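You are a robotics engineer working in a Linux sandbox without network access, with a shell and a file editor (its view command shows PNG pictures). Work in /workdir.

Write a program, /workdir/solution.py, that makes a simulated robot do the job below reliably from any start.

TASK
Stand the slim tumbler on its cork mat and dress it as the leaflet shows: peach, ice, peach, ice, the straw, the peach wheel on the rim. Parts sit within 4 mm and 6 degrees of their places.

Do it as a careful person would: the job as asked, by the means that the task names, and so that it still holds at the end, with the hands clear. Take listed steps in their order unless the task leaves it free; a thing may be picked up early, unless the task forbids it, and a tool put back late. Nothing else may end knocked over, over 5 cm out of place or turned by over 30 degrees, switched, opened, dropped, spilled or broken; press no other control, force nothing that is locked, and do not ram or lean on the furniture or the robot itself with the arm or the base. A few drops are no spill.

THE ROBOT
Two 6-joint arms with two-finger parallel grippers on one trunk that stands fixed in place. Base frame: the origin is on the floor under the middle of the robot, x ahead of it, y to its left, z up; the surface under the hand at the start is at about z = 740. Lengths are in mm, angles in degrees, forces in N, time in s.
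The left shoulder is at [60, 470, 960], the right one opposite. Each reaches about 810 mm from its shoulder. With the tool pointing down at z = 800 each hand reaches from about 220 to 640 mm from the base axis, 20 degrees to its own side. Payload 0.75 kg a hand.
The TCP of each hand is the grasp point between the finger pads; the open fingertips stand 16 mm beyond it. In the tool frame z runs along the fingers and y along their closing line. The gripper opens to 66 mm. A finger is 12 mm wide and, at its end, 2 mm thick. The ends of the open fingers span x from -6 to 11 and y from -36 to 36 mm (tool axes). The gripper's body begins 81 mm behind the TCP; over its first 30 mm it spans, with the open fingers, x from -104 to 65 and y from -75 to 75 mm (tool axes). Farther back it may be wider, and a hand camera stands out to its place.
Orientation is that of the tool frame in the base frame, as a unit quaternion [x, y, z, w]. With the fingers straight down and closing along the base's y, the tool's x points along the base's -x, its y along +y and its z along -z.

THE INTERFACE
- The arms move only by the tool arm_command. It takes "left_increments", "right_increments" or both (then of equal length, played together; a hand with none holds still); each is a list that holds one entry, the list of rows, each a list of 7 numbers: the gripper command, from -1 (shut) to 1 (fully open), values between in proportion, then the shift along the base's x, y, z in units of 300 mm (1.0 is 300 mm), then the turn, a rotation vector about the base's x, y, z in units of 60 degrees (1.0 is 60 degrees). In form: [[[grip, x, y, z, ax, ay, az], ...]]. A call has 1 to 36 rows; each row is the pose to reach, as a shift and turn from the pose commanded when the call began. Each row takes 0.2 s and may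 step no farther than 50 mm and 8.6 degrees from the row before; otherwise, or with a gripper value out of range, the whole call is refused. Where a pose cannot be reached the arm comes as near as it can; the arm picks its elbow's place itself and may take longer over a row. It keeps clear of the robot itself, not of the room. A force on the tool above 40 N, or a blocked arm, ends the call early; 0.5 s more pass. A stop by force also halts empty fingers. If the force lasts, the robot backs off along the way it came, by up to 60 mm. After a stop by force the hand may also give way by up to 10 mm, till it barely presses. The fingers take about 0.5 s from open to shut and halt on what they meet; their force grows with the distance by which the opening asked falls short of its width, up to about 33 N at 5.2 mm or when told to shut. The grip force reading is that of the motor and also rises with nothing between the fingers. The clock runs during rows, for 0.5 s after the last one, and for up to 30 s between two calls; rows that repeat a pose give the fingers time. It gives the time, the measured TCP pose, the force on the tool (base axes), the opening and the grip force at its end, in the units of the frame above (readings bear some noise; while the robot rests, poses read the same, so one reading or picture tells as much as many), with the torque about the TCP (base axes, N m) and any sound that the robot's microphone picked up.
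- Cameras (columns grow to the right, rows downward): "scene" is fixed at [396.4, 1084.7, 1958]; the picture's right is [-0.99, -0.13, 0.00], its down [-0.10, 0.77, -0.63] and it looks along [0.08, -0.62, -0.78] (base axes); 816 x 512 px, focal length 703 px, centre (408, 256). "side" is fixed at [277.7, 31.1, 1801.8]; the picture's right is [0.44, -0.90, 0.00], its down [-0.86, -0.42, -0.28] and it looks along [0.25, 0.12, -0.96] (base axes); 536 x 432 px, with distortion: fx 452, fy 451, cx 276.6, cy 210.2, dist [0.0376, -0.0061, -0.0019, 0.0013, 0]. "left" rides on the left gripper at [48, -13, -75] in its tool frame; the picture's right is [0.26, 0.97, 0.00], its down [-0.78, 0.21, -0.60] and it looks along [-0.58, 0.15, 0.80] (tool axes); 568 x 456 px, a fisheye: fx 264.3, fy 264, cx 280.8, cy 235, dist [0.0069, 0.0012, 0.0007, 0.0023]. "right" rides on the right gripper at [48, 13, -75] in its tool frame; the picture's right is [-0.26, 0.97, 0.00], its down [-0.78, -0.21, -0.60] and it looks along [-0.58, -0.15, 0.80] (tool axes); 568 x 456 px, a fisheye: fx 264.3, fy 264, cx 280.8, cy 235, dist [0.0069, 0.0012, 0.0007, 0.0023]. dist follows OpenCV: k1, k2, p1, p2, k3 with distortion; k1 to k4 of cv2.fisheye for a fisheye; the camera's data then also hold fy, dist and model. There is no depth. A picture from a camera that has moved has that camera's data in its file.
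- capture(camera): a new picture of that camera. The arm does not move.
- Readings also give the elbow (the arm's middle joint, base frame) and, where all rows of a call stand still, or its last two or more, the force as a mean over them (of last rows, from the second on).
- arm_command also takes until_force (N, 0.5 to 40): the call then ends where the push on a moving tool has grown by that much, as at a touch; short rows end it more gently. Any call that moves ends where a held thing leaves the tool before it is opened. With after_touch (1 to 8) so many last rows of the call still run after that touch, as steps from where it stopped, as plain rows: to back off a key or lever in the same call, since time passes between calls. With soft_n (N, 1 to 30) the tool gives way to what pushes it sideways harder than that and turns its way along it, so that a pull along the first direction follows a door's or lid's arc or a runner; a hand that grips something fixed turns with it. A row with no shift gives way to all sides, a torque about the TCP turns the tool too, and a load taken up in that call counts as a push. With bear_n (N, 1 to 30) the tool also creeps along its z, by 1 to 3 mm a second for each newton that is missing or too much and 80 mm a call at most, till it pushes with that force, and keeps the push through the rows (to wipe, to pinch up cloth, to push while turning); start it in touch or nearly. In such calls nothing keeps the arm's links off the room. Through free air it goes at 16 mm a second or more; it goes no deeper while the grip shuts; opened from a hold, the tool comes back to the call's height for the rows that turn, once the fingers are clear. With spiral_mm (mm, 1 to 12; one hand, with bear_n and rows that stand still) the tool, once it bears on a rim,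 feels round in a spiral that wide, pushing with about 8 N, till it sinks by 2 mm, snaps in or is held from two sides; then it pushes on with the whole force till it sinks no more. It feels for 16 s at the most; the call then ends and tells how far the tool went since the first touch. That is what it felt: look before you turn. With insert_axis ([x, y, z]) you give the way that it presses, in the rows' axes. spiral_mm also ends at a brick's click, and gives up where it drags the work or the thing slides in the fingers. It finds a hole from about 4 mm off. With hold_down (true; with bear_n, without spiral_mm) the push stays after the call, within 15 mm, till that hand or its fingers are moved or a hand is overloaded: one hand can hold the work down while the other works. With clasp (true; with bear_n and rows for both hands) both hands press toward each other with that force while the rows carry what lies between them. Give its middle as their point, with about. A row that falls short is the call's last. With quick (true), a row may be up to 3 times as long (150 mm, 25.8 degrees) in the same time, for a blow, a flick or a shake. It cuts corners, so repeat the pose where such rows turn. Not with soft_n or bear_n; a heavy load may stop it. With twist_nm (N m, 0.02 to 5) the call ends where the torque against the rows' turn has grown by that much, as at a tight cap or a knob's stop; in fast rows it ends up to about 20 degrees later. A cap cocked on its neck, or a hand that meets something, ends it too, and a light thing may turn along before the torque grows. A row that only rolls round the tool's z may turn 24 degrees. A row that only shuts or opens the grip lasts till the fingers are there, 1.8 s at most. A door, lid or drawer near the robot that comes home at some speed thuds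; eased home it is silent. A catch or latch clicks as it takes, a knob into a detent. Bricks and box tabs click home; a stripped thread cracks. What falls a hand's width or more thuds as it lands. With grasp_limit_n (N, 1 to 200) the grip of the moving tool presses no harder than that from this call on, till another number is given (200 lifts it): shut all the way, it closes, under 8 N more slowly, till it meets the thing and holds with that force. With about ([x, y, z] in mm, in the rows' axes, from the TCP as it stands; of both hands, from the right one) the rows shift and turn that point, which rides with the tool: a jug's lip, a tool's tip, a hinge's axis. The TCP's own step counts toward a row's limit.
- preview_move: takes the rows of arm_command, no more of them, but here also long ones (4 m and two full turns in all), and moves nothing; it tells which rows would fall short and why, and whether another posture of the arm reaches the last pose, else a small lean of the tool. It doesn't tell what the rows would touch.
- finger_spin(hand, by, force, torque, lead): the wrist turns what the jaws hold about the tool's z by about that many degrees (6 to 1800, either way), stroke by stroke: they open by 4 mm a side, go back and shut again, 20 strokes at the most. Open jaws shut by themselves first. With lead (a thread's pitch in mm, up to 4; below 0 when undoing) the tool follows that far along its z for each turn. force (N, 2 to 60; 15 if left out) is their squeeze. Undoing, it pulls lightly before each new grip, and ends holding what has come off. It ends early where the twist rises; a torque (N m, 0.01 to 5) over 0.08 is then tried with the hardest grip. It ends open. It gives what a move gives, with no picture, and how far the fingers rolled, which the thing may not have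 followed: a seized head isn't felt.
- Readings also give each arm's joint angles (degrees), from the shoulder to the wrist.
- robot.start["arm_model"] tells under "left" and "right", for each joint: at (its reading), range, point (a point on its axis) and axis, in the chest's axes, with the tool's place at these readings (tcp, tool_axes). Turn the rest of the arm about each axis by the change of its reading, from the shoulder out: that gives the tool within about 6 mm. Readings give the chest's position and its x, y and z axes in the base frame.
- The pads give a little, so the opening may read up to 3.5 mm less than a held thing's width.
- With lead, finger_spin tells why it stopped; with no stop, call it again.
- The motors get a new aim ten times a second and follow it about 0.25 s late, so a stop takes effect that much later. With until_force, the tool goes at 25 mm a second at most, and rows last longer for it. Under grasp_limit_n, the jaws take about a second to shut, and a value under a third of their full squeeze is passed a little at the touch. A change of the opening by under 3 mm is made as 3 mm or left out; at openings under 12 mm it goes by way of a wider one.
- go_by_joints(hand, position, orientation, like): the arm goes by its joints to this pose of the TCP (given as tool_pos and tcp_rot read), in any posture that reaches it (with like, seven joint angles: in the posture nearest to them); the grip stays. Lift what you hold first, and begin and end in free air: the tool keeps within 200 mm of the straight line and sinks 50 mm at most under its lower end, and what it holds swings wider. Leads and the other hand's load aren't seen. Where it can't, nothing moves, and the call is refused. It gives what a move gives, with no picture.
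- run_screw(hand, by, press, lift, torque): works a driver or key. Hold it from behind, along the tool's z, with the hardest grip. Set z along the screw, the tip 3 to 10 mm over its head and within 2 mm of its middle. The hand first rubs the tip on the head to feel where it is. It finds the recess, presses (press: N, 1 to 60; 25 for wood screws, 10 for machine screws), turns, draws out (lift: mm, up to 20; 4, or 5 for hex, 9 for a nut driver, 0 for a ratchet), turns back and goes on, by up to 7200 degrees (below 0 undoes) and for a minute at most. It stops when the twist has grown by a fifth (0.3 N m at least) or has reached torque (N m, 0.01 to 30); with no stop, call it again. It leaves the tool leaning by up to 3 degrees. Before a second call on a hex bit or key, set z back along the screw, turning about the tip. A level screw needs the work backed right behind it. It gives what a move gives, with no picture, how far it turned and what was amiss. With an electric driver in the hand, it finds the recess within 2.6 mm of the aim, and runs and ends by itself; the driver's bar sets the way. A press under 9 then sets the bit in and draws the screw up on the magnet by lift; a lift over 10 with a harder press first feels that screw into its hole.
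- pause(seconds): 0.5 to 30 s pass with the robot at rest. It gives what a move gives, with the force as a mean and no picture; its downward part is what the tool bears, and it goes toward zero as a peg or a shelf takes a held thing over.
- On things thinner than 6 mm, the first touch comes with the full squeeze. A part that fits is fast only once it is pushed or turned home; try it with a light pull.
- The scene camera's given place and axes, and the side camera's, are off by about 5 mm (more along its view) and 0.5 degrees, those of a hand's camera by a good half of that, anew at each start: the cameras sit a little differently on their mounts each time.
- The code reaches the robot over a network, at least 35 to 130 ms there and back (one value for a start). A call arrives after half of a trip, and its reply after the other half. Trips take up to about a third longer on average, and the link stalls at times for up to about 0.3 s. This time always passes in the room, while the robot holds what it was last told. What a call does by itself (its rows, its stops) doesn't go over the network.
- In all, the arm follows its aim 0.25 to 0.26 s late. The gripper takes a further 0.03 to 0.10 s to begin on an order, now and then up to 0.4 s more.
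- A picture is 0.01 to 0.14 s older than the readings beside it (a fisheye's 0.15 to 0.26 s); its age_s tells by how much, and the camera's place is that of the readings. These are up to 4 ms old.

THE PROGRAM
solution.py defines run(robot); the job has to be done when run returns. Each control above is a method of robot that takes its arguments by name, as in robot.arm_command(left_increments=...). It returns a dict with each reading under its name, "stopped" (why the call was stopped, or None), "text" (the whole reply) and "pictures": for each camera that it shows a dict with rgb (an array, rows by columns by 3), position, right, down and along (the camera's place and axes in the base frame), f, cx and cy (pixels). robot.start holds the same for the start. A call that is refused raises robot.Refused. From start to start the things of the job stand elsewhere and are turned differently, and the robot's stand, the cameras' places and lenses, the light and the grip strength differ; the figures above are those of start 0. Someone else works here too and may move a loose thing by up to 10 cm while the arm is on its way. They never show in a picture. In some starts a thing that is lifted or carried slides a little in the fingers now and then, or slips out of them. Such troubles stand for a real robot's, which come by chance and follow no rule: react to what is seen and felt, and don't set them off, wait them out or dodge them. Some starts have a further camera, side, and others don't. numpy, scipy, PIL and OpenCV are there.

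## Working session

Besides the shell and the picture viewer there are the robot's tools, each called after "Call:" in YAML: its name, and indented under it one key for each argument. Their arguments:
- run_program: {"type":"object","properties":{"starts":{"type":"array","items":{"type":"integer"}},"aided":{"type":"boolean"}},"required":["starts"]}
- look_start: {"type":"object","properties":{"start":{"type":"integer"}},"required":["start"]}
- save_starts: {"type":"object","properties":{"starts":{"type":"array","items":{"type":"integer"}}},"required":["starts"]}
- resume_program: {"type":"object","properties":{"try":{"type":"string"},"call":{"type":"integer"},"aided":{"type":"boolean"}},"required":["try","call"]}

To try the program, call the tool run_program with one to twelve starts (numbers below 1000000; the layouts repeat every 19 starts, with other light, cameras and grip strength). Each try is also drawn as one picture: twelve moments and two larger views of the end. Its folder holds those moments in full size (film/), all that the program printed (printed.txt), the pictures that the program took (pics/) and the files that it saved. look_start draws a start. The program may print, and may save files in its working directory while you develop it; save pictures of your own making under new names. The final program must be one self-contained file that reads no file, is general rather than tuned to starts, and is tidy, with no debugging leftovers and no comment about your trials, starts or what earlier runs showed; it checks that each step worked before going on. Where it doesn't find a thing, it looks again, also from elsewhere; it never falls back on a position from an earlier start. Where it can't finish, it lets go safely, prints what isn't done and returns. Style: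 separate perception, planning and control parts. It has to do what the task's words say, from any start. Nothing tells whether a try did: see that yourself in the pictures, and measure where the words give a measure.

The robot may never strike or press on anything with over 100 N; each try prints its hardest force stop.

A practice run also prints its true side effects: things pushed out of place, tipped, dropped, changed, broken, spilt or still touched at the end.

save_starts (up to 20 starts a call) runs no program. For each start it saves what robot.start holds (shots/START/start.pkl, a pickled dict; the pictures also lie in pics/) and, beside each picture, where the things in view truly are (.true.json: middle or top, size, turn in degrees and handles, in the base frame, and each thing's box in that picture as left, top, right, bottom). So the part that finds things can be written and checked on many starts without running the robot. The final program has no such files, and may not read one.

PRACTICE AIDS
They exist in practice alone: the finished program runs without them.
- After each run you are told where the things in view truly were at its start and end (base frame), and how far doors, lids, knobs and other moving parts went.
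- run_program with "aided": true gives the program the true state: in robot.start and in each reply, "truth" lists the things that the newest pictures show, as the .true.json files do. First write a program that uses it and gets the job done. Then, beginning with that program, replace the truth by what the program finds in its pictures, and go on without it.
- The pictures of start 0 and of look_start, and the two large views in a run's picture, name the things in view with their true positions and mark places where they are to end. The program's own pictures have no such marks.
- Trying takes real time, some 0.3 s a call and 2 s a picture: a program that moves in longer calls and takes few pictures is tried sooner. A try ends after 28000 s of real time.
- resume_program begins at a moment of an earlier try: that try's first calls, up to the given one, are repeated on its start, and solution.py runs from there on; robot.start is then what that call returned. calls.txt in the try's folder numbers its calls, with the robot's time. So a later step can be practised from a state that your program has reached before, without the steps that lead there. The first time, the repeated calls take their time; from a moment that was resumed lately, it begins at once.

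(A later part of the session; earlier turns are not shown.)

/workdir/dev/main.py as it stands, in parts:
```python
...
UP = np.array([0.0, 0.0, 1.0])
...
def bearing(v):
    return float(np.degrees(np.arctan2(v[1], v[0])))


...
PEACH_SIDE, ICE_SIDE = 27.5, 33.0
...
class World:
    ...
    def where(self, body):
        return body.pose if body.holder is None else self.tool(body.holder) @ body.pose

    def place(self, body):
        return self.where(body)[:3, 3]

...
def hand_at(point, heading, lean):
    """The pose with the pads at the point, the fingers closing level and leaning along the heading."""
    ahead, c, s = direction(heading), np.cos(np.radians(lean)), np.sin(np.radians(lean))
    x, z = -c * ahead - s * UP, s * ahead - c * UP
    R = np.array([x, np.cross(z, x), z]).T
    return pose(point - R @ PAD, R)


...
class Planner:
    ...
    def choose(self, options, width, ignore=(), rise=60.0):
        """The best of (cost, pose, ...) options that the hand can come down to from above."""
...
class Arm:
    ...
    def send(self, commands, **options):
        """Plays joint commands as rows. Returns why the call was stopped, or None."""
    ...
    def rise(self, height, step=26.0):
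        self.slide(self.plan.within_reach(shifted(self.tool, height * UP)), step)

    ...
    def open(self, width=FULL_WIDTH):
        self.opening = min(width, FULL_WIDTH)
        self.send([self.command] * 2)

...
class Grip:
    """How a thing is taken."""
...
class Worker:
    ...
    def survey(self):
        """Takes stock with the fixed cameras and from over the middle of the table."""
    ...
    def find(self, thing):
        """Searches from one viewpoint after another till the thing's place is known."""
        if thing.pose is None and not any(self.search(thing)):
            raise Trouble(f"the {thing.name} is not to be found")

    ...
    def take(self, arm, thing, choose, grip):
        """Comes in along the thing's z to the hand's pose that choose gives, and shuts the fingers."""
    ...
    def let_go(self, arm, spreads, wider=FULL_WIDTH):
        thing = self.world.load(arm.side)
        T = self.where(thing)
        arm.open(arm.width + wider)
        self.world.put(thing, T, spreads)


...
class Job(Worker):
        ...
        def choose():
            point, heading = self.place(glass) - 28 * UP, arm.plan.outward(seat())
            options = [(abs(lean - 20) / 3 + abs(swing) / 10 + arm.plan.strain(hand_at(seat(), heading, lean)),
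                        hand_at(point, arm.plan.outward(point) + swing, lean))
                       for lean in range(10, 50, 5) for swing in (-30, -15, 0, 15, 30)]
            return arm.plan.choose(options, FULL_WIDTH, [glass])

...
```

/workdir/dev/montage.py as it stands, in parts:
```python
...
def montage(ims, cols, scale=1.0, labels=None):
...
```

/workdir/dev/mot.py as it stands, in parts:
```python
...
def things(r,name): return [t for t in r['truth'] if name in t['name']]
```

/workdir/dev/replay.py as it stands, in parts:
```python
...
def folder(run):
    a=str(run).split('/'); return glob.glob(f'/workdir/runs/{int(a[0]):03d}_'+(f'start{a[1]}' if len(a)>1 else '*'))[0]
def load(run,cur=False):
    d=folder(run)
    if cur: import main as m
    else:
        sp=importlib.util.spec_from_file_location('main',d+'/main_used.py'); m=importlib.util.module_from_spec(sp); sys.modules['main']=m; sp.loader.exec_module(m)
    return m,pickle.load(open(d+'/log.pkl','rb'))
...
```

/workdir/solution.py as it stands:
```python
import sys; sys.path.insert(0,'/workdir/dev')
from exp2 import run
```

```bash
cd /workdir && cat dev/harness.py dev/stub.py dev/exp2.py dev/build.py dev/replay.py dev/show.py dev/lg.py dev/tr.py dev/util.py
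```

```text
import sys, pickle, shutil, traceback, time, numpy as np, builtins
np.set_printoptions(precision=1,suppress=True,linewidth=190)
QUIET=False
class Rec:
    def __init__(s,robot): s.r=robot; s.start=robot.start; s.Refused=robot.Refused; s.log=[]
    def __getattr__(s,name):
        def call(**kw):
            try: rep=getattr(s.r,name)(**kw)
            except s.Refused as e: s.log.append((name,kw,('refused',str(e)))); raise
            s.log.append((name,kw,rep))
            if rep.get('stopped'): print('  STOP',rep['stopped'])
            if 'ound' in rep.get('text','') and name!='capture':
                for l in rep['text'].split('\n'):
                    if 'ound' in l: print('  ',l[:150])
            return rep
        return call
def run(robot,entry=None):
    shutil.copy('/workdir/dev/main.py','main_used.py')
    import main
    r=Rec(robot); pr=builtins.print; t0=time.process_time()
    def p(*a,**k): QUIET or pr(f'[{len(r.log)}]',*a,**k)
    main.print=p
    try: (entry or main.run)(r)
    except Exception: traceback.print_exc(file=sys.stdout)
    finally:
        pr('calls',len(r.log),'pics',sum(l[0]=='capture' for l in r.log),'cpu',round(time.process_time()-t0))
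        pickle.dump((r.start,r.log),open('log.pkl','wb'))
import sys; sys.path.insert(0,'/workdir/dev')
from harness import run
import harness
from main import *
out=[]
def entry(robot):
    job=Job(robot); job.survey(); W=job.world; arm=job.left
    def tr(key,near=None):
        T=[t for t in robot.capture(camera='left')['truth'] if any(k in t['name'] for k in key.split(',')) and (near is None or length(np.array(t['centre'][:2])-near[:2])<70)]
        return ' | '.join(f"{t['name'].split()[0]} {t['centre']} y{t['yaw']} t{t['tilt']} {t['foot_top_z']}".replace('.0','') for t in sorted(T,key=lambda t:t['centre'][2]))
    wheel=job.wheel; job.find(wheel)
    T=W.where(wheel); ch=lambda: arm.plan.choose([(0,W.where(wheel)@hand_at(12*UP,f,20)) for f in (0,180)],34,[wheel],rise=40)
    job.take(arm,wheel,ch,Grip(2,34,7,13)); out.append(f"wheel w {arm.width} ff {[l[2].get('left_finger_force') for l in robot.log[-3:]]}"); G=arm.tool
    arm.rise(35,8); out.append(tr('wheel')); arm.slide(G,5); job.let_go(arm,[2]*6,14); arm.rise(50); out.append(tr('wheel'))
    spot=job.place(job.mat)*[1,1,0]+[-115,10,TABLE]; z=0
    for name in ('peach 1','ice 1','peach 2','ice 2'):
        th=job.things[name]; job.find(th); grip=Grip(3,44,PEACH_SIDE,10) if th.kind is PEACH else Grip(6,52,ICE_SIDE,13)
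        ch=lambda: arm.plan.choose([(0,hand_at(job.place(th)+4*UP,bearing(W.where(th)[:3,0])+q,18)) for q in (0,90,180,270)],grip.opening,[th])
        job.take(arm,th,ch,grip); w=arm.width; ff=robot.log[-1][2]['left_finger_force']; arm.rise(45); job.check_load(arm)
        h=29 if th.kind is PEACH else 34; G=holding(th.pose,pose(spot+(z+h/2+2.5)*UP),-20); z+=h-1
        arm.travel(shifted(G,150*UP-z*UP)); arm.slide(shifted(G,15*UP)); arm.settle(shifted(G,15*UP)); arm.slide(G,4); arm.settle(G,down=2.5)
        out.append(f'{name} w {w} ff {ff} held '+tr('piece,ice b',spot))
        arm.open(arm.width+6); W.lose(th); job.done.add(th); arm.open(); arm.rise(150-z,10); robot.pause(seconds=3); out.append('   after '+tr('piece,ice b',spot))
def run(robot):
    harness.QUIET=True; harness.run(robot,entry); print('\n'.join(out))
import glob,sys
src='\n'.join(open(f).read().rstrip('\n')+'\n\n' for f in sorted(glob.glob('/workdir/src/p*.py'))).rstrip('\n')+'\n'
open('/workdir/dev/main.py','w').write(src)
if 'final' in sys.argv: open('/workdir/solution.py','w').write(src)
"""replay.py RUN [cur] : replays a run; import and use play(run) for snapshots"""
import sys; sys.path.insert(0,'/workdir/dev')
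import importlib.util, pickle, copy, glob, numpy as np, traceback
class End(BaseException): pass
class Robot:
    class Refused(Exception): pass
    def __init__(s,start,log): s.start,s.log,s.k=start,log,0; s.truth=start.get('truth')
    def __getattr__(s,name):
        def call(**kw):
            if s.k>=len(s.log): raise End
            n,k0,rep=s.log[s.k]
            while name=='capture' and n!='capture':
                if not isinstance(rep,tuple): s.world.read(rep); s.last=rep
                s.k+=1
                if s.k>=len(s.log): raise End
                n,k0,rep=s.log[s.k]
            if name!='capture' and n=='capture': return dict(s.last,stopped=None)
            if k0.get('camera')!=kw.get('camera'): print('DIVERGED at',s.k,n,name); raise End
            if name!='capture': s.last=rep
            s.k+=1
            if isinstance(rep,tuple): raise s.Refused(rep[1])
            if name=='capture': s.truth=rep.get('truth')
            return rep
        return call
def folder(run):
    a=str(run).split('/'); return glob.glob(f'/workdir/runs/{int(a[0]):03d}_'+(f'start{a[1]}' if len(a)>1 else '*'))[0]
def load(run,cur=False):
    d=folder(run)
    if cur: import main as m
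    else:
        sp=importlib.util.spec_from_file_location('main',d+'/main_used.py'); m=importlib.util.module_from_spec(sp); sys.modules['main']=m; sp.loader.exec_module(m)
    return m,pickle.load(open(d+'/log.pkl','rb'))
def play(run,cur=False,quiet=True,hook=None):
    """returns list of dict(k,pic,before,after,seen,truth) for each observe"""
    m,(st,log)=load(run,cur); r=Robot(st,log); S=[]
    m.print=(lambda *a,**k:None) if quiet else (lambda *a,**k:print(f'[{r.k}]',*a,**k))
    orig=m.World.observe
    def cp(w): return copy.deepcopy(w,{id(t.kind):t.kind for t in w.things.values()})
    def obs(w,pic,things,*a,**kw):
        b=cp(w); seen=orig(w,pic,things,*a,**kw); p=copy.copy(pic)
        S.append(dict(k=r.k,pic=p,before=b,after=cp(w),seen={t.name:v for t,v in seen.items()},truth=r.truth))
        return seen
    m.World.observe=obs; init=m.World.__init__
    def ini(w,*a): init(w,*a); r.world=w
    m.World.__init__=ini
    if hook: hook(m,r)
    try: m.run(r)
    except End: pass
    except Exception as e: print('EXC',repr(e)); quiet or traceback.print_exc()
    m.World.observe=orig; m.World.__init__=init; del m.print
    return m,S,log
"""show.py RUN 'list of call numbers or None' [cols] [scale] [cur]"""
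from replay import *
a=sys.argv; m,S,log=play(a[1],'cur' in a)
from util import *
want=eval(a[2]) if len(a)>2 else None
ims=[];lab=[]
for s in S:
    W=s['after']
    if want is None:
        o=[]
        for n,v in s['seen'].items():
            t=W.things[n]
            if v is None: continue
            tt=trues(s['truth'],n); e=''
            if tt:
                d=[W.where(t)[:3,3]-true_pose(x,t.kind)[:3,3] for x in tt]; e=str(min(d,key=length).round(1).tolist()).replace(' ','')
            o.append(f"{n[:2]+n[-1]}{'' if v else ' MISS'} {t.fit.support:.2f}{e}")
        print(s['k'],s['pic'].camera[:2],' '.join(o))
    elif s['k'] in want or want=='all':
        k=float(a[4]) if len(a)>4 else 1
        ims.append(overlay(W,s['pic'],{W.things[n]:v for n,v in s['seen'].items()},k)); lab.append(s['k'])
if ims: cv2.imwrite('/workdir/tmp/a.png',montage(ims,int(a[3]) if len(a)>3 else 3,1,lab))
"""lg.py RUN from to [side]"""
from replay import *
a=sys.argv; st,log=pickle.load(open(folder(a[1])+'/log.pkl','rb')); side=a[4] if len(a)>4 else 'left'
for k,(n,kw,r) in enumerate(log):
    if int(a[2])<=k+1<=int(a[3]):
        if isinstance(r,tuple): print(k+1,r); continue
        if n=='capture': print(k+1,'capture',kw['camera']); continue
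        rows=kw.get(side+'_increments',[[[np.nan]]])[0]
        print(k+1,f"t{r['t']:.1f} rows {len(rows)} open {(rows[-1][0]+1)*33:.1f} lim {kw.get('grasp_limit_n')}",r[side+'_tool_pos'],'F',r[side+'_force'],'w',r[side+'_grip_width'],'ff',r[side+'_finger_force'],r['stopped'] or '')
"""tr.py RUN key from to: truth of things matching key relative to the glass/mat"""
from replay import *
a=sys.argv; st,log=pickle.load(open(folder(a[1])+'/log.pkl','rb'))
for k,(n,kw,r) in enumerate(log):
    if n=='capture' and int(a[3])<=k+1<=int(a[4]):
        print(k+1,' | '.join(f"{t['name'].split()[-1]} {[round(x) for x in t['centre']]} y{t['yaw']:.0f} t{t['tilt']} {t['foot_top_z']}" for t in r['truth'] if any(q in t['name'] for q in a[2].split(','))))
import sys; sys.path.insert(0,'/workdir/dev')
import numpy as np, pickle, cv2, time
import main as M
from main import *
from geo import load_start, truth
from montage import montage
np.set_printoptions(precision=2,suppress=True,linewidth=190)
KEY={'mat':'mat','glass':'tumbler','board':'board','pan':'pan','stand':'stand','peach':'piece','wheel':'wheel','ice':'ice block','straw':'striped'}
def trues(T,name): return [t for t in T or [] if KEY[name.split()[0]] in t['name']]
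def true_pose(t,kind):
    c=np.array(t['centre'],float)
    if kind in (M.MAT,M.BOARD,M.PAN): c[2]=TABLE+kind.height
    if kind is M.GLASS: c[2]+=80
    return pose(c,turn(t['yaw']*UP))
def canvas(pic,k=2): return cv2.resize(np.clip(pic.rgb,0,255).astype(np.uint8)[...,::-1],None,fx=k,fy=k,interpolation=cv2.INTER_CUBIC)
def draw(im,pic,pts,col=(0,255,0),k=2):
    o=Outline(pic,pts,4)
    for u in o.uv:
        if abs(u).max()<2000: cv2.circle(im,tuple(((u+.5)*k-.5).round().astype(int)),1 if k>1.5 else 0,col,-1)
def overlay(W,pic,seen={},k=2):
    im=canvas(pic,k); b=cv2.resize(pic.blind,None,fx=k,fy=k,interpolation=cv2.INTER_NEAREST)
    cv2.drawContours(im,cv2.findContours(b,cv2.RETR_LIST,cv2.CHAIN_APPROX_NONE)[0],-1,(255,255,0),1)
    for t in W.known(): draw(im,pic,placed(W.where(t),t.kind.shape),{True:(0,255,0),False:(0,0,255),None:(255,0,255)}[seen.get(t)],k)
    return im
```

```bash
cd /workdir/dev && for r in 16/0 16/4; do echo == $r; python - <<EOF
from replay import *
st,log=pickle.load(open(folder('$r')+'/log.pkl','rb'))
first=[k for k,(n,kw,r) in enumerate(log) if 'grasp_limit_n' in kw][0]
print(first)
for k in range(first-3,first+14):
    n,kw,r=log[k]
    if n=='capture':
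        print(k+1,'cap',[ (t['name'],t['centre'],t['yaw'],t['tilt'],t['size']) for t in r['truth'] if 'wheel' in t['name']]); continue
    rows=kw['left_increments'][0]
    print(k+1,f"t{r['t']:.1f} rows {len(rows)} open {(rows[-1][0]+1)*33:.1f} lim {kw.get('grasp_limit_n')}",r['left_tool_pos'],'w',r['left_grip_width'],'ff',r['left_finger_force'],r['stopped'] or '')
EOF
done; cat /workdir/runs/016_start0/printed.txt | head -30; ls /workdir/runs/016_start0
```

```text
== 16/0
18
16 t30.7 rows 2 open 34.0 lim None [423.9, 18.2, 808.8] w 33.9 ff 0.0 
17 t31.6 rows 2 open 34.0 lim None [419.9, 19.1, 804.8] w 33.9 ff 0.1 
18 cap [('peach wheel', [418.0, 17.0, 786.0], -103.0, 0, [50.0, 10.0, 50.0])]
19 t35.2 rows 3 open 0.0 lim 2 [418.1, 20.7, 802.1] w 4.2 ff 4.5 
20 t36.2 rows 2 open 0.0 lim None [418.1, 20.6, 802.4] w 4.2 ff 4.5 
21 t38.1 rows 7 open 0.0 lim None [417.3, 21.3, 832.1] w 4.2 ff 4.3 
22 cap [('peach wheel', [416.0, 18.0, 817.0], -104.0, 0, [50.0, 10.0, 50.0])]
23 t40.3 rows 8 open 0.0 lim None [421.4, 18.5, 809.7] w 4.5 ff 3.4 
24 t41.5 rows 2 open 18.5 lim None [420.2, 19.6, 806.2] w 18.3 ff 0.1 
25 t42.9 rows 4 open 18.5 lim None [420.3, 20.2, 853.4] w 18.3 ff 0.1 
26 cap [('peach wheel', [420.0, 15.0, 786.0], -104.0, 0, [50.0, 10.0, 50.0])]
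27 t44.7 rows 6 open 66.0 lim None [462.8, 72.4, 858.2] w 65.7 ff 0.0 
28 cap [('peach wheel', [420.0, 15.0, 786.0], -104.0, 0, [50.0, 10.0, 50.0])]
29 t46.4 rows 5 open 44.0 lim None [458.1, 69.8, 823.9] w 43.8 ff 0.0 
30 cap [('peach wheel', [420.0, 15.0, 786.0], -104.0, 0, [50.0, 10.0, 50.0])]
31 t47.9 rows 4 open 44.0 lim None [457.0, 71.3, 799.1] w 43.8 ff 0.1 
32 t48.8 rows 2 open 44.0 lim None [457.6, 72.9, 798.0] w 43.8 ff 0.0 
== 16/4
21
19 t30.4 rows 2 open 34.0 lim None [445.8, 38.0, 809.6] w 34.1 ff 0.1 
20 cap [('peach wheel', [444.0, 37.0, 786.0], -111.0, 0, [50.0, 10.0, 50.0])]
21 t31.5 rows 2 open 34.0 lim None [446.0, 36.9, 811.2] w 34.1 ff 0.0 
22 t34.2 rows 3 open 0.0 lim 2 [445.1, 36.6, 812.3] w 9.1 ff 2.8 
23 t35.2 rows 2 open 0.0 lim None [445.2, 36.6, 812.6] w 9.1 ff 3.5 
24 t37.1 rows 7 open 0.0 lim None [444.0, 37.4, 844.0] w 9.1 ff 3.5 
25 cap [('peach wheel', [444.0, 37.0, 819.0], -111.0, 0, [50.0, 10.0, 50.0])]
26 t39.6 rows 9 open 0.0 lim None [445.5, 36.0, 816.7] w 9.1 ff 3.4 
27 t40.7 rows 2 open 23.1 lim None [445.5, 35.7, 816.6] w 23.0 ff 0.1 
28 t42.1 rows 4 open 23.1 lim None [445.8, 37.5, 864.4] w 23.0 ff 0.1 
29 cap [('peach wheel', [446.0, 36.0, 786.0], -111.0, 0, [50.0, 10.0, 50.0])]
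30 t44.0 rows 6 open 66.0 lim None [493.5, 83.9, 861.5] w 66.0 ff 0.0 
31 cap [('peach wheel', [446.0, 36.0, 786.0], -111.0, 0, [50.0, 10.0, 50.0])]
32 t45.8 rows 5 open 44.0 lim None [489.3, 82.2, 827.9] w 45.1 ff 0.1 
33 cap [('peach wheel', [446.0, 36.0, 786.0], -111.0, 0, [50.0, 10.0, 50.0])]
34 t47.4 rows 4 open 44.0 lim None [488.7, 83.3, 804.6] w 45.1 ff 0.0 
35 t48.4 rows 2 open 44.0 lim None [491.3, 85.4, 803.8] w 45.1 ff 0.1 
Traceback (most recent call last):
  File "/workdir/dev/harness.py", line 23, in run
    try: (entry or main.run)(r)
         ~~~~~~~~~~~~~~~~~~~^^^
  File "/workdir/dev/exp2.py", line 17, in entry
    job.take(arm,th,ch,grip); w=arm.width; ff=robot.log[-1][2]['left_finger_force']; arm.rise(45); job.check_load(arm)
    ~~~~~~~~^^^^^^^^^^^^^^^^
  File "/workdir/dev/main.py", line 1138, in take
    grasp = inverse(self.where(thing)) @ choose()
                                         ~~~~~~^^
  File "/workdir/dev/exp2.py", line 16, in <lambda>
    ch=lambda: arm.plan.choose([(0,hand_at(job.place(th)+4*UP,bearing(W.where(th)[:3,0])+q,18)) for q in (0,90,180,270)],grip.opening,[th])
               ~~~~~~~~~~~~~~~^^^^^^^^^^^^^^^^^^^^^^^^^^^^^^^^^^^^^^^^^^^^^^^^^^^^^^^^^^^^^^^^^^^^^^^^^^^^^^^^^^^^^^^^^^^^^^^^^^^^^^^^^^^^^
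  File "/workdir/dev/main.py", line 895, in choose
    raise Trouble("no pose is in reach and clear")
main.Trouble: no pose is in reach and clear
calls 62 pics 17 cpu 6
wheel w 4.2 ff [None, 4.5, 4.5]
peach [416, 18, 817] y-104 t0 [792, 842]
peach [420, 15, 786] y-104 t0 [761, 811]
peach 1 w 26.4 ff 4.8 held peach [476, 250, 755] y-20 t0 [741, 770]
   after peach [476, 250, 754] y-20 t0 [740, 769]
calls.txt
film
film.png
log.pkl
main_used.py
pics
printed.txt
solution.py
```

```bash
cd /workdir/dev && cat montage.py && python - <<EOF
from replay import *
from util import *
ims=[];lab=[]
for r,ks in (('16/0',(18,22,26)),('16/4',(20,25,29))):
    st,log=pickle.load(open(folder(r)+'/log.pkl','rb'))
    for k in ks:
        im=np.array(log[k-1][2]['pictures']['left']['rgb'])[...,::-1]
        ims.append(cv2.resize(np.ascontiguousarray(im[130:400,130:420]),None,fx=1.9,fy=1.9,interpolation=cv2.INTER_CUBIC)); lab.append(f'{r}:{k}')
cv2.imwrite('/workdir/tmp/a.png',montage(ims,3,1,lab))
EOF
```

```text
import sys, cv2, numpy as np
def montage(ims, cols, scale=1.0, labels=None):
    ims=[cv2.resize(i,None,fx=scale,fy=scale,interpolation=cv2.INTER_AREA if scale<1 else cv2.INTER_CUBIC) for i in ims]
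    h=max(i.shape[0] for i in ims); w=max(i.shape[1] for i in ims)
    rows=(len(ims)+cols-1)//cols
    out=np.zeros((rows*h,cols*w,3),np.uint8)
    for k,i in enumerate(ims):
        y,x=(k//cols)*h,(k%cols)*w
        out[y:y+i.shape[0],x:x+i.shape[1]]=i
        if labels: cv2.putText(out,str(labels[k]),(x+4,y+16),cv2.FONT_HERSHEY_SIMPLEX,0.5,(0,0,255),1,cv2.LINE_AA)
    return out
if __name__=='__main__':
    o,cols,scale=sys.argv[1],int(sys.argv[2]),float(sys.argv[3]); fs=sys.argv[4:]
    cv2.imwrite(o,montage([cv2.imread(f) for f in fs],cols,scale,[ '/'.join(f.split('/')[-3:]).replace('/pics','') for f in fs]))
```

View /workdir/tmp/a.png

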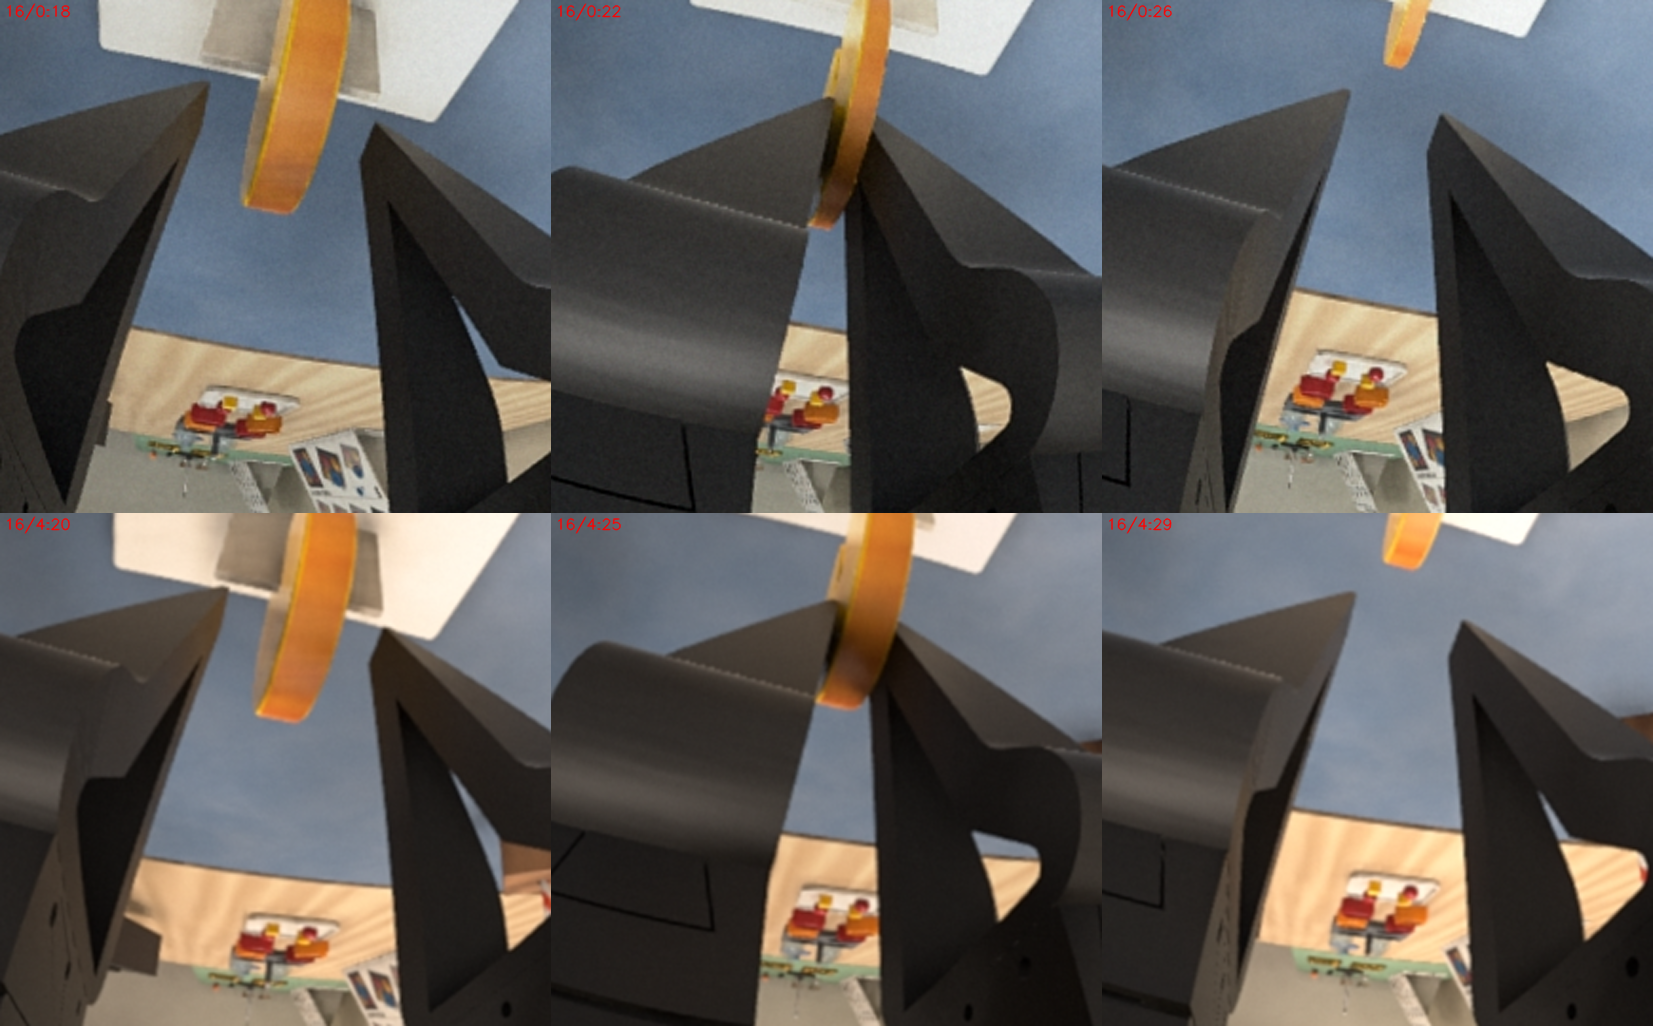

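```bash
cd /workdir && cat > dev/exp3.py <<'EOF'
import harness
from main import *
out=[]
def entry(robot):
    job=Job(robot); job.survey(); W=job.world; arm=job.left
    wheel=job.wheel; job.find(wheel)
    ch=lambda: arm.plan.choose([(0,W.where(wheel)@hand_at(12*UP,f,20)) for f in (0,180)],34,[wheel],rise=40)
    def shut(force):
        for lim in (2,4):
          s=f'lim {lim}:'
          for ask in (9.8,9.4,9.0,8.5,8.0,7.0,5.5):
            arm.open(15)
            arm.opening=ask; arm.send([arm.command]*3,grasp_limit_n=lim); a=robot.log[-1][2]; arm.send([arm.command]*3); b=robot.log[-1][2]
            s+=f" {ask}>{a['left_grip_width']}/{a['left_finger_force']},{b['left_grip_width']}/{b['left_finger_force']}"
            if arm.width<7: break
          out.append(s)
          if arm.width<7: break
        return 9
    arm.shut=shut
    job.take(arm,wheel,ch,Grip(2,34,9,13)); arm.open(30); arm.rise(50)
def run(robot):
    harness.QUIET=True; harness.run(robot,entry); print('\n'.join(out))
EOF
printf "import sys; sys.path.insert(0,'/workdir/dev')\nfrom exp3 import run\n" > solution.py; python dev/build.py
```

```text
(no output)
```

Call:
run_program:
  starts: [0,2,3]
  aided: true

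```text
start 0: the program ran to its end; ended at 60 s after 40 calls; force stops 0; side effects: pg wheel broken; picture: runs/017_start0/film.png
truly, at the start (base frame, mm): rimmed cork mat middle [588.0, 239.0, 745.0], turned -75.0 degrees; slim sugared tumbler middle [538.0, 382.0, 820.0], turned -92.0 degrees; peach piece middle [418.0, 125.0, 764.0], turned -91.0 degrees; ice block middle [678.0, 501.0, 760.0], turned -112.0 degrees; peach piece middle [456.0, 69.0, 764.0], turned -111.0 degrees; ice block middle [647.0, 450.0, 760.0], turned -126.0 degrees; peach wheel middle [418.0, 17.0, 786.0], turned -103.0 degrees; striped straw middle [611.0, -86.0, 841.0], turned -90.0 degrees; garnish board middle [430.0, 65.0, 761.0], turned -103.0 degrees
truly, at the end (base frame, mm): rimmed cork mat middle [588.0, 239.0, 745.0], turned -75.0 degrees; slim sugared tumbler middle [538.0, 382.0, 820.0], turned -92.0 degrees; peach piece middle [418.0, 125.0, 764.0], turned -91.0 degrees; ice block middle [678.0, 501.0, 760.0], turned -112.0 degrees; peach piece middle [456.0, 69.0, 764.0], turned -111.0 degrees; ice block middle [647.0, 450.0, 760.0], turned -126.0 degrees; peach wheel middle [419.0, 16.0, 786.0], turned -104.0 degrees; striped straw middle [611.0, -86.0, 841.0], turned -90.0 degrees; garnish board middle [430.0, 65.0, 761.0], turned -103.0 degrees; wooden straw stand middle [609.0, -84.0, 765.0], turned -90.0 degrees; peach cube middle [349.0, -549.0, 753.0], turned -105.0 degrees; cocktail cherry middle [396.0, -561.0, 753.0], turned -78.0 degrees; square fruit dish middle [366.0, -579.0, 746.0], turned -105.0 degrees; peach cube middle [383.0, -609.0, 753.0], turned -87.0 degrees
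  STOP stopped in row 3 (left hand): the held thing left the tool; the commanded pose is now the measured one
calls 40 pics 6 cpu 4
lim 2: 9.8>10.2/0.1,10.2/0.1 9.4>8.7/1.5,8.7/1.9 9.0>9.6/0.1,9.6/0.0 8.5>9.0/0.2,9.0/0.2 8.0>8.4/2.3,8.4/2.4 7.0>8.1/4.8,8.1/4.7 5.5>5.7/0.1,6.0/0.1

start 2: the program ran to its end; ended at 72 s after 45 calls; force stops 0; side effects: pg wheel broken; picture: runs/017_start2/film.png
truly, at the start (base frame, mm): rimmed cork mat middle [547.0, 239.0, 745.0], turned -102.0 degrees; slim sugared tumbler middle [469.0, 361.0, 820.0], turned -86.0 degrees; peach piece middle [451.0, 75.0, 764.0], turned -128.0 degrees; ice block middle [571.0, 510.0, 760.0], turned -110.0 degrees; peach piece middle [449.0, 8.0, 764.0], turned -148.0 degrees; ice block middle [543.0, 458.0, 760.0], turned -124.0 degrees; peach wheel middle [387.0, -12.0, 786.0], turned -140.0 degrees; striped straw middle [626.0, -135.0, 841.0], turned -140.0 degrees; steel ice pan middle [559.0, 484.0, 746.0], turned -118.0 degrees; garnish board middle [425.0, 20.0, 761.0], turned -140.0 degrees
truly, at the end (base frame, mm): rimmed cork mat middle [547.0, 239.0, 745.0], turned -102.0 degrees; slim sugared tumbler middle [469.0, 361.0, 820.0], turned -86.0 degrees; peach piece middle [451.0, 75.0, 764.0], turned -128.0 degrees; ice block middle [571.0, 510.0, 760.0], turned -110.0 degrees; peach piece middle [449.0, 8.0, 764.0], turned -148.0 degrees; ice block middle [543.0, 458.0, 760.0], turned -124.0 degrees; peach wheel middle [387.0, -12.0, 786.0], turned -140.0 degrees; striped straw middle [626.0, -135.0, 841.0], turned -140.0 degrees; garnish board middle [425.0, 20.0, 761.0], turned -140.0 degrees; wooden straw stand middle [626.0, -132.0, 765.0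], turned -140.0 degrees; peach cube middle [349.0, -549.0, 753.0], turned -105.0 degrees; cocktail cherry middle [396.0, -561.0, 753.0], turned -78.0 degrees; square fruit dish middle [366.0, -579.0, 746.0], turned -105.0 degrees; peach cube middle [383.0, -609.0, 753.0], turned -87.0 degrees
  STOP stopped in row 3 (left hand): the held thing left the tool; the commanded pose is now the measured one
calls 45 pics 7 cpu 7
lim 2: 9.8>10.1/0.0,10.1/0.0 9.4>9.0/1.3,9.0/1.4 9.0>9.0/1.7,9.0/1.2 8.5>9.0/1.8,9.0/1.6 8.0>8.2/7.1,8.2/7.1 7.0>6.7/0.1,6.7/0.0

start 3: the program ran to its end; ended at 59 s after 39 calls; force stops 0; side effects: pg wheel broken; picture: runs/017_start3/film.png
truly, at the start (base frame, mm): rimmed cork mat middle [563.0, 213.0, 745.0], turned -118.0 degrees; slim sugared tumbler middle [519.0, 400.0, 820.0], turned -82.0 degrees; peach piece middle [405.0, 117.0, 764.0], turned -127.0 degrees; ice block middle [598.0, 549.0, 760.0], turned -62.0 degrees; peach piece middle [403.0, 49.0, 764.0], turned -147.0 degrees; ice block middle [618.0, 493.0, 760.0], turned -76.0 degrees; peach wheel middle [342.0, 29.0, 786.0], turned -139.0 degrees; striped straw middle [495.0, -83.0, 841.0], turned -134.0 degrees; garnish board middle [380.0, 62.0, 761.0], turned -139.0 degrees; wooden straw stand middle [494.0, -80.0, 765.0], turned -134.0 degrees
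truly, at the end (base frame, mm): rimmed cork mat middle [563.0, 213.0, 745.0], turned -118.0 degrees; slim sugared tumbler middle [519.0, 400.0, 820.0], turned -82.0 degrees; peach piece middle [405.0, 117.0, 764.0], turned -127.0 degrees; ice block middle [598.0, 549.0, 760.0], turned -62.0 degrees; peach piece middle [403.0, 49.0, 764.0], turned -147.0 degrees; ice block middle [618.0, 493.0, 760.0], turned -76.0 degrees; peach wheel middle [341.0, 31.0, 786.0], turned -139.0 degrees; striped straw middle [495.0, -83.0, 841.0], turned -134.0 degrees; garnish board middle [380.0, 62.0, 761.0], turned -139.0 degrees; wooden straw stand middle [494.0, -80.0, 765.0], turned -134.0 degrees; peach cube middle [349.0, -549.0, 753.0], turned -105.0 degrees; cocktail cherry middle [396.0, -561.0, 753.0], turned -78.0 degrees; square fruit dish middle [366.0, -579.0, 746.0], turned -105.0 degrees; peach cube middle [383.0, -609.0, 753.0], turned -87.0 degrees
  STOP stopped in row 3 (left hand): the held thing left the tool; the commanded pose is now the measured one
calls 39 pics 6 cpu 5
lim 2: 9.8>10.1/0.0,10.1/0.1 9.4>9.7/0.1,9.7/0.1 9.0>9.4/0.0,9.4/0.1 8.5>8.3/1.3,8.3/2.2 8.0>7.9/3.7,7.9/3.3 7.0>6.8/0.0,6.8/0.1
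```

```bash
cd /workdir && cat > dev/exp3.py <<'EOF'
import harness
from main import *
out=[]
def entry(robot):
    job=Job(robot); job.survey(); W=job.world; arm=job.left
    wheel=job.wheel; job.find(wheel)
    ch=lambda: arm.plan.choose([(0,W.where(wheel)@hand_at(12*UP,f,20)) for f in (0,180)],34,[wheel],rise=40)
    def stairs(asks,wide,floor,ret,lim=3):
      def shut(force):
        s='asks:'
        for ask in asks:
            arm.open(wide)
            arm.opening=ask; arm.send([arm.command]*3,grasp_limit_n=lim); b=robot.log[-1][2]
            s+=f" {ask}>{b['left_grip_width']}/{b['left_finger_force']}"
            if arm.width<floor: break
        out.append(s)
        return ret
      return shut
    arm.shut=stairs([9.0]*12+[8.7]*12,14,7,9)
    job.take(arm,wheel,ch,Grip(2,34,9,13)); job.let_go(arm,[2]*6,20); arm.rise(50)
    for name,asks,lim in (('peach 1',[0]*12,3),('peach 2',[27.2]*4+[26.8]*4+[26.4,26,25.5,25,24.5,24,23.5,23,22.5,22,21],200)):
        th=job.things[name]; job.find(th); grip=Grip(3,44,PEACH_SIDE,10)
        ch=lambda: arm.plan.choose([(0,hand_at(job.place(th)+4*UP,bearing(W.where(th)[:3,0])+q,18)) for q in (0,90,180,270)],grip.opening,[th])
        arm.shut=stairs(asks,33,20,27,lim)
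        job.take(arm,th,ch,grip); job.let_go(arm,[2]*6,14); arm.rise(50)
def run(robot):
    harness.QUIET=True; harness.run(robot,entry); print('\n'.join(out))
EOF
```

```text
(no output)
```

Call:
run_program:
  starts: [0,2]
  aided: true

```text
start 0: the program ran to its end; ended at 217 s after 169 calls; force stops 0; side effects: pg peach0 broken; picture: runs/018_start0/film.png
truly, at the start (base frame, mm): rimmed cork mat middle [588.0, 239.0, 745.0], turned -75.0 degrees; slim sugared tumbler middle [538.0, 382.0, 820.0], turned -92.0 degrees; peach piece middle [418.0, 125.0, 764.0], turned -91.0 degrees; ice block middle [678.0, 501.0, 760.0], turned -112.0 degrees; peach piece middle [456.0, 69.0, 764.0], turned -111.0 degrees; ice block middle [647.0, 450.0, 760.0], turned -126.0 degrees; peach wheel middle [418.0, 17.0, 786.0], turned -103.0 degrees; striped straw middle [611.0, -86.0, 841.0], turned -90.0 degrees; garnish board middle [430.0, 65.0, 761.0], turned -103.0 degrees
truly, at the end (base frame, mm): rimmed cork mat middle [588.0, 239.0, 745.0], turned -75.0 degrees; slim sugared tumbler middle [538.0, 382.0, 820.0], turned -92.0 degrees; peach piece middle [420.0, 122.0, 764.0], turned -90.0 degrees; ice block middle [678.0, 501.0, 760.0], turned -112.0 degrees; peach piece middle [458.0, 68.0, 764.0], turned -112.0 degrees; ice block middle [647.0, 450.0, 760.0], turned -126.0 degrees; peach wheel middle [421.0, 16.0, 786.0], turned -103.0 degrees; striped straw middle [611.0, -86.0, 841.0], turned -90.0 degrees; garnish board middle [430.0, 65.0, 761.0], turned -103.0 degrees; wooden straw stand middle [609.0, -84.0, 765.0], turned -90.0 degrees; peach cube middle [349.0, -549.0, 753.0], turned -105.0 degrees; cocktail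 cherry middle [396.0, -561.0, 753.0], turned -78.0 degrees; square fruit dish middle [366.0, -579.0, 746.0], turned -105.0 degrees; peach cube middle [383.0, -609.0, 753.0], turned -87.0 degrees; steel ice pan middle [665.0, 475.0, 746.0], turned -120.0 degrees; leaflet middle [874.0, 166.0, 873.0], turned -107.0 degrees
  STOP stopped in row 3 (left hand): the held thing left the tool; the commanded pose is now the measured one
calls 169 pics 16 cpu 6
asks: 9.0>8.7/2.3 9.0>9.3/0.1 9.0>8.4/2.9 9.0>8.7/0.1 9.0>9.3/0.1 9.0>10.2/0.1 9.0>10.2/0.0 9.0>10.2/0.0 9.0>9.6/0.1 9.0>9.0/0.1 9.0>10.2/0.0 9.0>10.2/0.0 8.7>10.2/0.0 8.7>10.2/0.1 8.7>10.2/0.0 8.7>10.2/0.1 8.7>9.0/0.0 8.7>9.6/0.0 8.7>9.6/0.1 8.7>8.1/3.2 8.7>11.7/0.3 8.7>8.4/1.8 8.7>9.6/0.1 8.7>9.0/0.0
asks: 0>27.0/3.3 0>26.4/3.8 0>26.4/4.7 0>27.0/2.2 0>26.7/2.9 0>26.7/2.9 0>26.7/3.3 0>26.7/3.3 0>26.4/3.7 0>26.4/3.9 0>27.0/1.5 0>26.7/3.1
asks: 27.2>27.3/1.4 27.2>27.3/0.0 27.2>27.3/0.0 27.2>27.3/0.1 26.8>27.3/0.1 26.8>27.3/0.1 26.8>27.3/0.1 26.8>27.3/0.0 26.4>26.4/0.0 26>26.4/0.1 25.5>25.2/0.1 25>25.2/0.1 24.5>24.6/1.2 24>22.8/4.7 23.5>22.8/4.3 23>22.8/0.1 22.5>22.8/0.1 22>21.9/0.4 21>21.0/1.0

start 2: the program ran to its end; ended at 116 s after 76 calls; force stops 0; side effects: none; picture: runs/018_start2/film.png
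truly, at the start (base frame, mm): rimmed cork mat middle [547.0, 239.0, 745.0], turned -102.0 degrees; slim sugared tumbler middle [469.0, 361.0, 820.0], turned -86.0 degrees; peach piece middle [451.0, 75.0, 764.0], turned -128.0 degrees; ice block middle [571.0, 510.0, 760.0], turned -110.0 degrees; peach piece middle [449.0, 8.0, 764.0], turned -148.0 degrees; ice block middle [543.0, 458.0, 760.0], turned -124.0 degrees; peach wheel middle [387.0, -12.0, 786.0], turned -140.0 degrees; striped straw middle [626.0, -135.0, 841.0], turned -140.0 degrees; steel ice pan middle [559.0, 484.0, 746.0], turned -118.0 degrees; garnish board middle [425.0, 20.0, 761.0], turned -140.0 degrees
truly, at the end (base frame, mm): rimmed cork mat middle [547.0, 239.0, 745.0], turned -102.0 degrees; slim sugared tumbler middle [469.0, 361.0, 820.0], turned -86.0 degrees; peach piece middle [451.0, 75.0, 764.0], turned -128.0 degrees; ice block middle [571.0, 510.0, 760.0], turned -110.0 degrees; peach piece middle [449.0, 8.0, 764.0], turned -148.0 degrees; ice block middle [543.0, 458.0, 760.0], turned -124.0 degrees; peach wheel middle [388.0, -12.0, 786.0], turned -140.0 degrees; striped straw middle [626.0, -135.0, 841.0], turned -140.0 degrees; garnish board middle [425.0, 20.0, 761.0], turned -140.0 degrees; wooden straw stand middle [626.0, -132.0, 765.0], turned -140.0 degrees; peach cube middle [349.0, -549.0, 753.0], turned -105.0 degrees; cocktail cherry middle [396.0, -561.0, 753.0], turned -78.0 degrees; square fruit dish middle [366.0, -579.0, 746.0], turned -105.0 degrees; peach cube middle [383.0, -609.0, 753.0], turned -87.0 degrees
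Traceback (most recent call last):
  File "/workdir/dev/harness.py", line 23, in run
    try: (entry or main.run)(r)
         ~~~~~~~~~~~~~~~~~~~^^^
  File "/workdir/dev/exp3.py", line 25, in entry
    job.take(arm,th,ch,grip); job.let_go(arm,[2]*6,14); arm.rise(50)
    ~~~~~~~~^^^^^^^^^^^^^^^^
  File "/workdir/dev/main.py", line 1133, in take
    grasp = inverse(self.where(thing)) @ choose()
                                         ~~~~~~^^
  File "/workdir/dev/exp3.py", line 23, in <lambda>
    ch=lambda: arm.plan.choose([(0,hand_at(job.place(th)+4*UP,bearing(W.where(th)[:3,0])+q,18)) for q in (0,90,180,270)],grip.opening,[th])
               ~~~~~~~~~~~~~~~^^^^^^^^^^^^^^^^^^^^^^^^^^^^^^^^^^^^^^^^^^^^^^^^^^^^^^^^^^^^^^^^^^^^^^^^^^^^^^^^^^^^^^^^^^^^^^^^^^^^^^^^^^^^^
  File "/workdir/dev/main.py", line 895, in choose
    raise Trouble("no pose is in reach and clear")
main.Trouble: no pose is in reach and clear
calls 76 pics 7 cpu 7
asks: 9.0>9.0/0.0 9.0>8.6/1.8 9.0>9.4/0.0 9.0>8.8/1.2 9.0>9.7/0.1 9.0>9.2/0.1 9.0>10.3/0.0 9.0>10.3/0.0 9.0>10.3/0.1 9.0>10.3/0.0 9.0>10.3/0.0 9.0>10.3/0.1 8.7>9.0/0.1 8.7>10.1/0.1 8.7>10.1/0.0 8.7>10.1/0.1 8.7>10.1/0.0 8.7>10.1/0.0 8.7>10.1/0.1 8.7>9.0/0.1 8.7>10.1/0.0 8.7>10.1/0.0 8.7>10.1/0.1 8.7>10.1/0.0
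```

```bash
cd /workdir/dev && python - <<EOF
from replay import *
for r in ('18/0',):
    st,log=pickle.load(open(folder(r)+'/log.pkl','rb'))
    s=''
    for k,(n,kw,r) in enumerate(log):
        if n=='capture' or k<17: continue
        rows=kw['left_increments'][0]
        s+=f"[{k+1} {r['t']:.1f} {(rows[-1][0]+1)*33:.1f}>{r['left_grip_width']}/{r['left_finger_force']}] "
    print(s)
    print(log[21][2]['text'])
EOF
```

```text
[18 32.3 34.0>33.9/0.0] [19 33.3 34.0>33.9/0.1] [20 34.2 34.0>33.9/0.2] [22 35.3 34.0>33.9/0.0] [23 36.5 14.0>14.1/0.0] [24 38.4 9.0>8.7/2.3] [25 39.5 14.0>13.8/0.0] [26 40.9 9.0>9.3/0.1] [27 42.0 14.0>14.4/0.1] [28 43.2 9.0>8.4/2.9] [29 44.4 14.0>14.4/0.0] [30 46.2 9.0>8.7/0.1] [31 47.2 14.0>13.5/0.1] [32 48.5 9.0>9.3/0.1] [33 49.5 14.0>14.4/0.0] [34 50.8 9.0>10.2/0.1] [35 51.8 14.0>14.4/0.0] [36 53.1 9.0>10.2/0.0] [37 54.1 14.0>14.4/0.0] [38 55.4 9.0>10.2/0.0] [39 56.4 14.0>14.4/0.2] [40 58.3 9.0>9.6/0.1] [41 59.2 14.0>13.5/0.0] [42 60.6 9.0>9.0/0.1] [43 61.8 14.0>14.1/0.0] [44 63.1 9.0>10.2/0.0] [45 64.0 14.0>14.1/0.0] [46 65.4 9.0>10.2/0.0] [47 66.3 14.0>14.1/0.1] [48 67.7 8.7>10.2/0.0] [49 68.7 14.0>14.1/0.1] [50 69.8 8.7>10.2/0.1] [51 70.8 14.0>14.1/0.0] [52 72.1 8.7>10.2/0.0] [53 73.0 14.0>14.1/0.0] [54 74.2 8.7>10.2/0.1] [55 75.2 14.0>14.1/0.1] [56 76.9 8.7>9.0/0.0] [57 78.0 14.0>13.8/0.1] [58 79.8 8.7>9.6/0.0] [59 80.9 14.0>13.8/0.1] [60 82.3 8.7>9.6/0.1] [61 83.4 14.0>14.4/0.0] [62 84.6 8.7>8.1/3.2] [63 85.7 14.0>14.1/0.2] [64 87.6 8.7>11.7/0.3] [65 89.1 14.0>14.4/0.0] [66 90.8 8.7>8.4/1.8] [67 91.9 14.0>14.4/0.0] [68 93.8 8.7>9.6/0.1] [69 94.8 14.0>13.8/0.0] [70 96.5 8.7>9.0/0.0] [71 97.7 29.0>29.1/0.0] [72 99.0 29.0>29.1/0.0] [73 100.8 66.0>66.0/0.0] [75 102.5 44.0>45.0/0.0] [77 104.0 44.0>45.0/0.0] [78 104.9 44.0>45.0/0.1] [80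 106.4 44.0>45.0/0.0] [81 107.4 44.0>45.0/0.0] [82 108.3 44.0>45.0/0.0] [84 109.5 44.0>45.0/0.0] [85 111.0 33.0>33.0/0.1] [86 112.6 0.0>27.0/3.3] [87 113.5 33.0>33.0/0.1] [88 115.8 0.0>26.4/3.8] [89 116.9 33.0>33.3/0.1] [90 118.9 0.0>26.4/4.7] [91 119.8 33.0>33.3/0.1] [92 121.4 0.0>27.0/2.2] [93 122.5 33.0>33.0/0.0] [94 124.1 0.0>26.7/2.9] [95 125.0 33.0>32.7/0.1] [96 126.6 0.0>26.7/2.9] [97 127.7 33.0>32.7/0.0] [98 129.8 0.0>26.7/3.3] [99 130.9 33.0>32.7/0.1] [100 132.5 0.0>26.7/3.3] [101 133.8 33.0>32.7/0.0] [102 135.4 0.0>26.4/3.7] [103 136.6 33.0>32.4/0.1] [104 138.6 0.0>26.4/3.9] [105 139.8 33.0>33.3/0.0] [106 141.3 0.0>27.0/1.5] [107 142.3 33.0>33.0/0.0] [108 143.8 0.0>26.7/3.1] [109 145.0 40.7>40.8/0.1] [110 146.3 40.7>40.8/0.0] [111 150.7 40.7>40.8/0.0] [113 153.8 40.7>40.8/0.2] [115 156.4 66.0>65.7/0.0] [117 158.2 44.0>43.8/0.0] [119 159.6 44.0>43.8/0.1] [120 160.6 44.0>43.8/0.0] [121 161.6 44.0>43.8/0.0] [122 162.5 44.0>43.8/0.0] [124 164.0 44.0>43.8/0.1] [125 165.0 44.0>43.8/0.0] [126 165.9 44.0>43.8/0.1] [127 166.9 44.0>43.8/0.0] [128 167.8 44.0>43.8/0.0] [130 169.3 33.0>33.6/0.0] [131 170.7 27.2>27.3/1.4] [132 171.6 33.0>33.3/0.0] [133 173.2 27.2>27.3/0.0] [134 174.3 33.0>33.3/0.0] [135 175.7 27.2>27.3/0.0] [136 176.6 33.0>33.3/0.1] [137 177.9 27.2>27.3/0.1] [138 178.9 33.0>33.3/0.1] [139 180.2 26.8>27.3/0.1] [140 181.2 33.0>33.3/0.1] [141 182.6 26.8>27.3/0.1] [142 183.5 33.0>33.3/0.0] [143 184.8 26.8>27.3/0.1] [144 185.8 33.0>33.3/0.0] [145 187.2 26.8>27.3/0.0] [146 188.1 33.0>33.3/0.1] [147 189.4 26.4>26.4/0.0] [148 190.6 33.0>33.3/0.1] [149 192.2 26.0>26.4/0.1] [150 193.1 33.0>33.3/0.0] [151 194.4 25.5>25.2/0.1] [152 195.4 33.0>33.3/0.1] [153 196.8 25.0>25.2/0.1] [154 197.7 33.0>33.3/0.0] [155 199.1 24.5>24.6/1.2] [156 200.2 33.0>33.6/0.0] [157 201.8 24.0>22.8/4.7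] [158 202.9 33.0>33.0/0.1] [159 204.5 23.5>22.8/4.3] [160 205.8 33.0>33.0/0.0] [161 207.4 23.0>22.8/0.1] [162 208.6 33.0>32.7/0.0] [163 209.9 22.5>22.8/0.1] [164 211.1 33.0>32.7/0.1] [165 212.4 22.0>21.9/0.4] [166 213.4 33.0>32.7/0.0] [167 214.7 21.0>21.0/1.0] [168 215.9 35.0>35.1/0.1] [169 217.2 35.0>35.1/0.0] 
t: 35.3
left_tool_pos: [421.1, 19.3, 805.5]
left_tcp_rot: [0.798, 0.582, -0.118, 0.104]
left_force: [9.8, -9.6, -3.2]
left_moment: [-0.01, 0.08, 0.01]
left_grip_width: 33.9
left_finger_force: 0.0
left_joint angles: [46.2, 48.8, 0.0, 64.3, 17.7, 58.0, -69.9]
left_elbow: [243.0, 279.0, 1113.0]
right_tool_pos: [397.4, -341.6, 1024.2]
right_tcp_rot: [-0.18, 0.976, 0.034, 0.12]
right_force: [0.3, -0.8, -0.2]
right_moment: [0.03, 0.08, 0.01]
right_grip_width: 66.0
right_finger_force: 0.1
right_joint angles: [20.0, -8.3, 0.0, 107.5, 1.7, 66.6, -1.4]
right_elbow: [75.1, -464.8, 1265.1]
left joints allow a turn about the tool's z of: [100.0, -240.0]
chest position: [0.0, 0.1, 960.0]
chest axes: [[1.0, 0.0, 0.0], [0.0, 1.0, 0.0], [0.0, 0.0, 1.0]]
```

```bash
cd /workdir && cat > dev/exp3.py <<'EOF'
import harness
from main import *
out=[]
def entry(robot):
    job=Job(robot); job.survey(); W=job.world; arm=job.left
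    wheel=job.wheel; job.find(wheel)
    ch=lambda: arm.plan.choose([(0,W.where(wheel)@hand_at(12*UP,f,20)) for f in (0,180)],34,[wheel],rise=40)
    def shut(force):
        for wide,lim,n in ((14,1,8),(14,2,8),(17,1,6),(20,1,5),(25,1,5),(34,1,5)):
          s=f'from {wide} lim {lim}:'
          for k in range(n):
            arm.open(wide); t=robot.log[-1][2]['t']
            arm.opening=0; arm.send([arm.command]*3,grasp_limit_n=lim); b=robot.log[-1][2]
            s+=f" {b['left_grip_width']}/{b['left_finger_force']}({b['t']-t:.1f})"
            if arm.width<7: break
          out.append(s)
          if arm.width<7: break
        return 9
    arm.shut=shut
    job.take(arm,wheel,ch,Grip(2,34,9,13)); job.let_go(arm,[2]*6,20); arm.rise(50)
def run(robot):
    harness.QUIET=True; harness.run(robot,entry); print('\n'.join(out))
EOF
```

```text
(no output)
```

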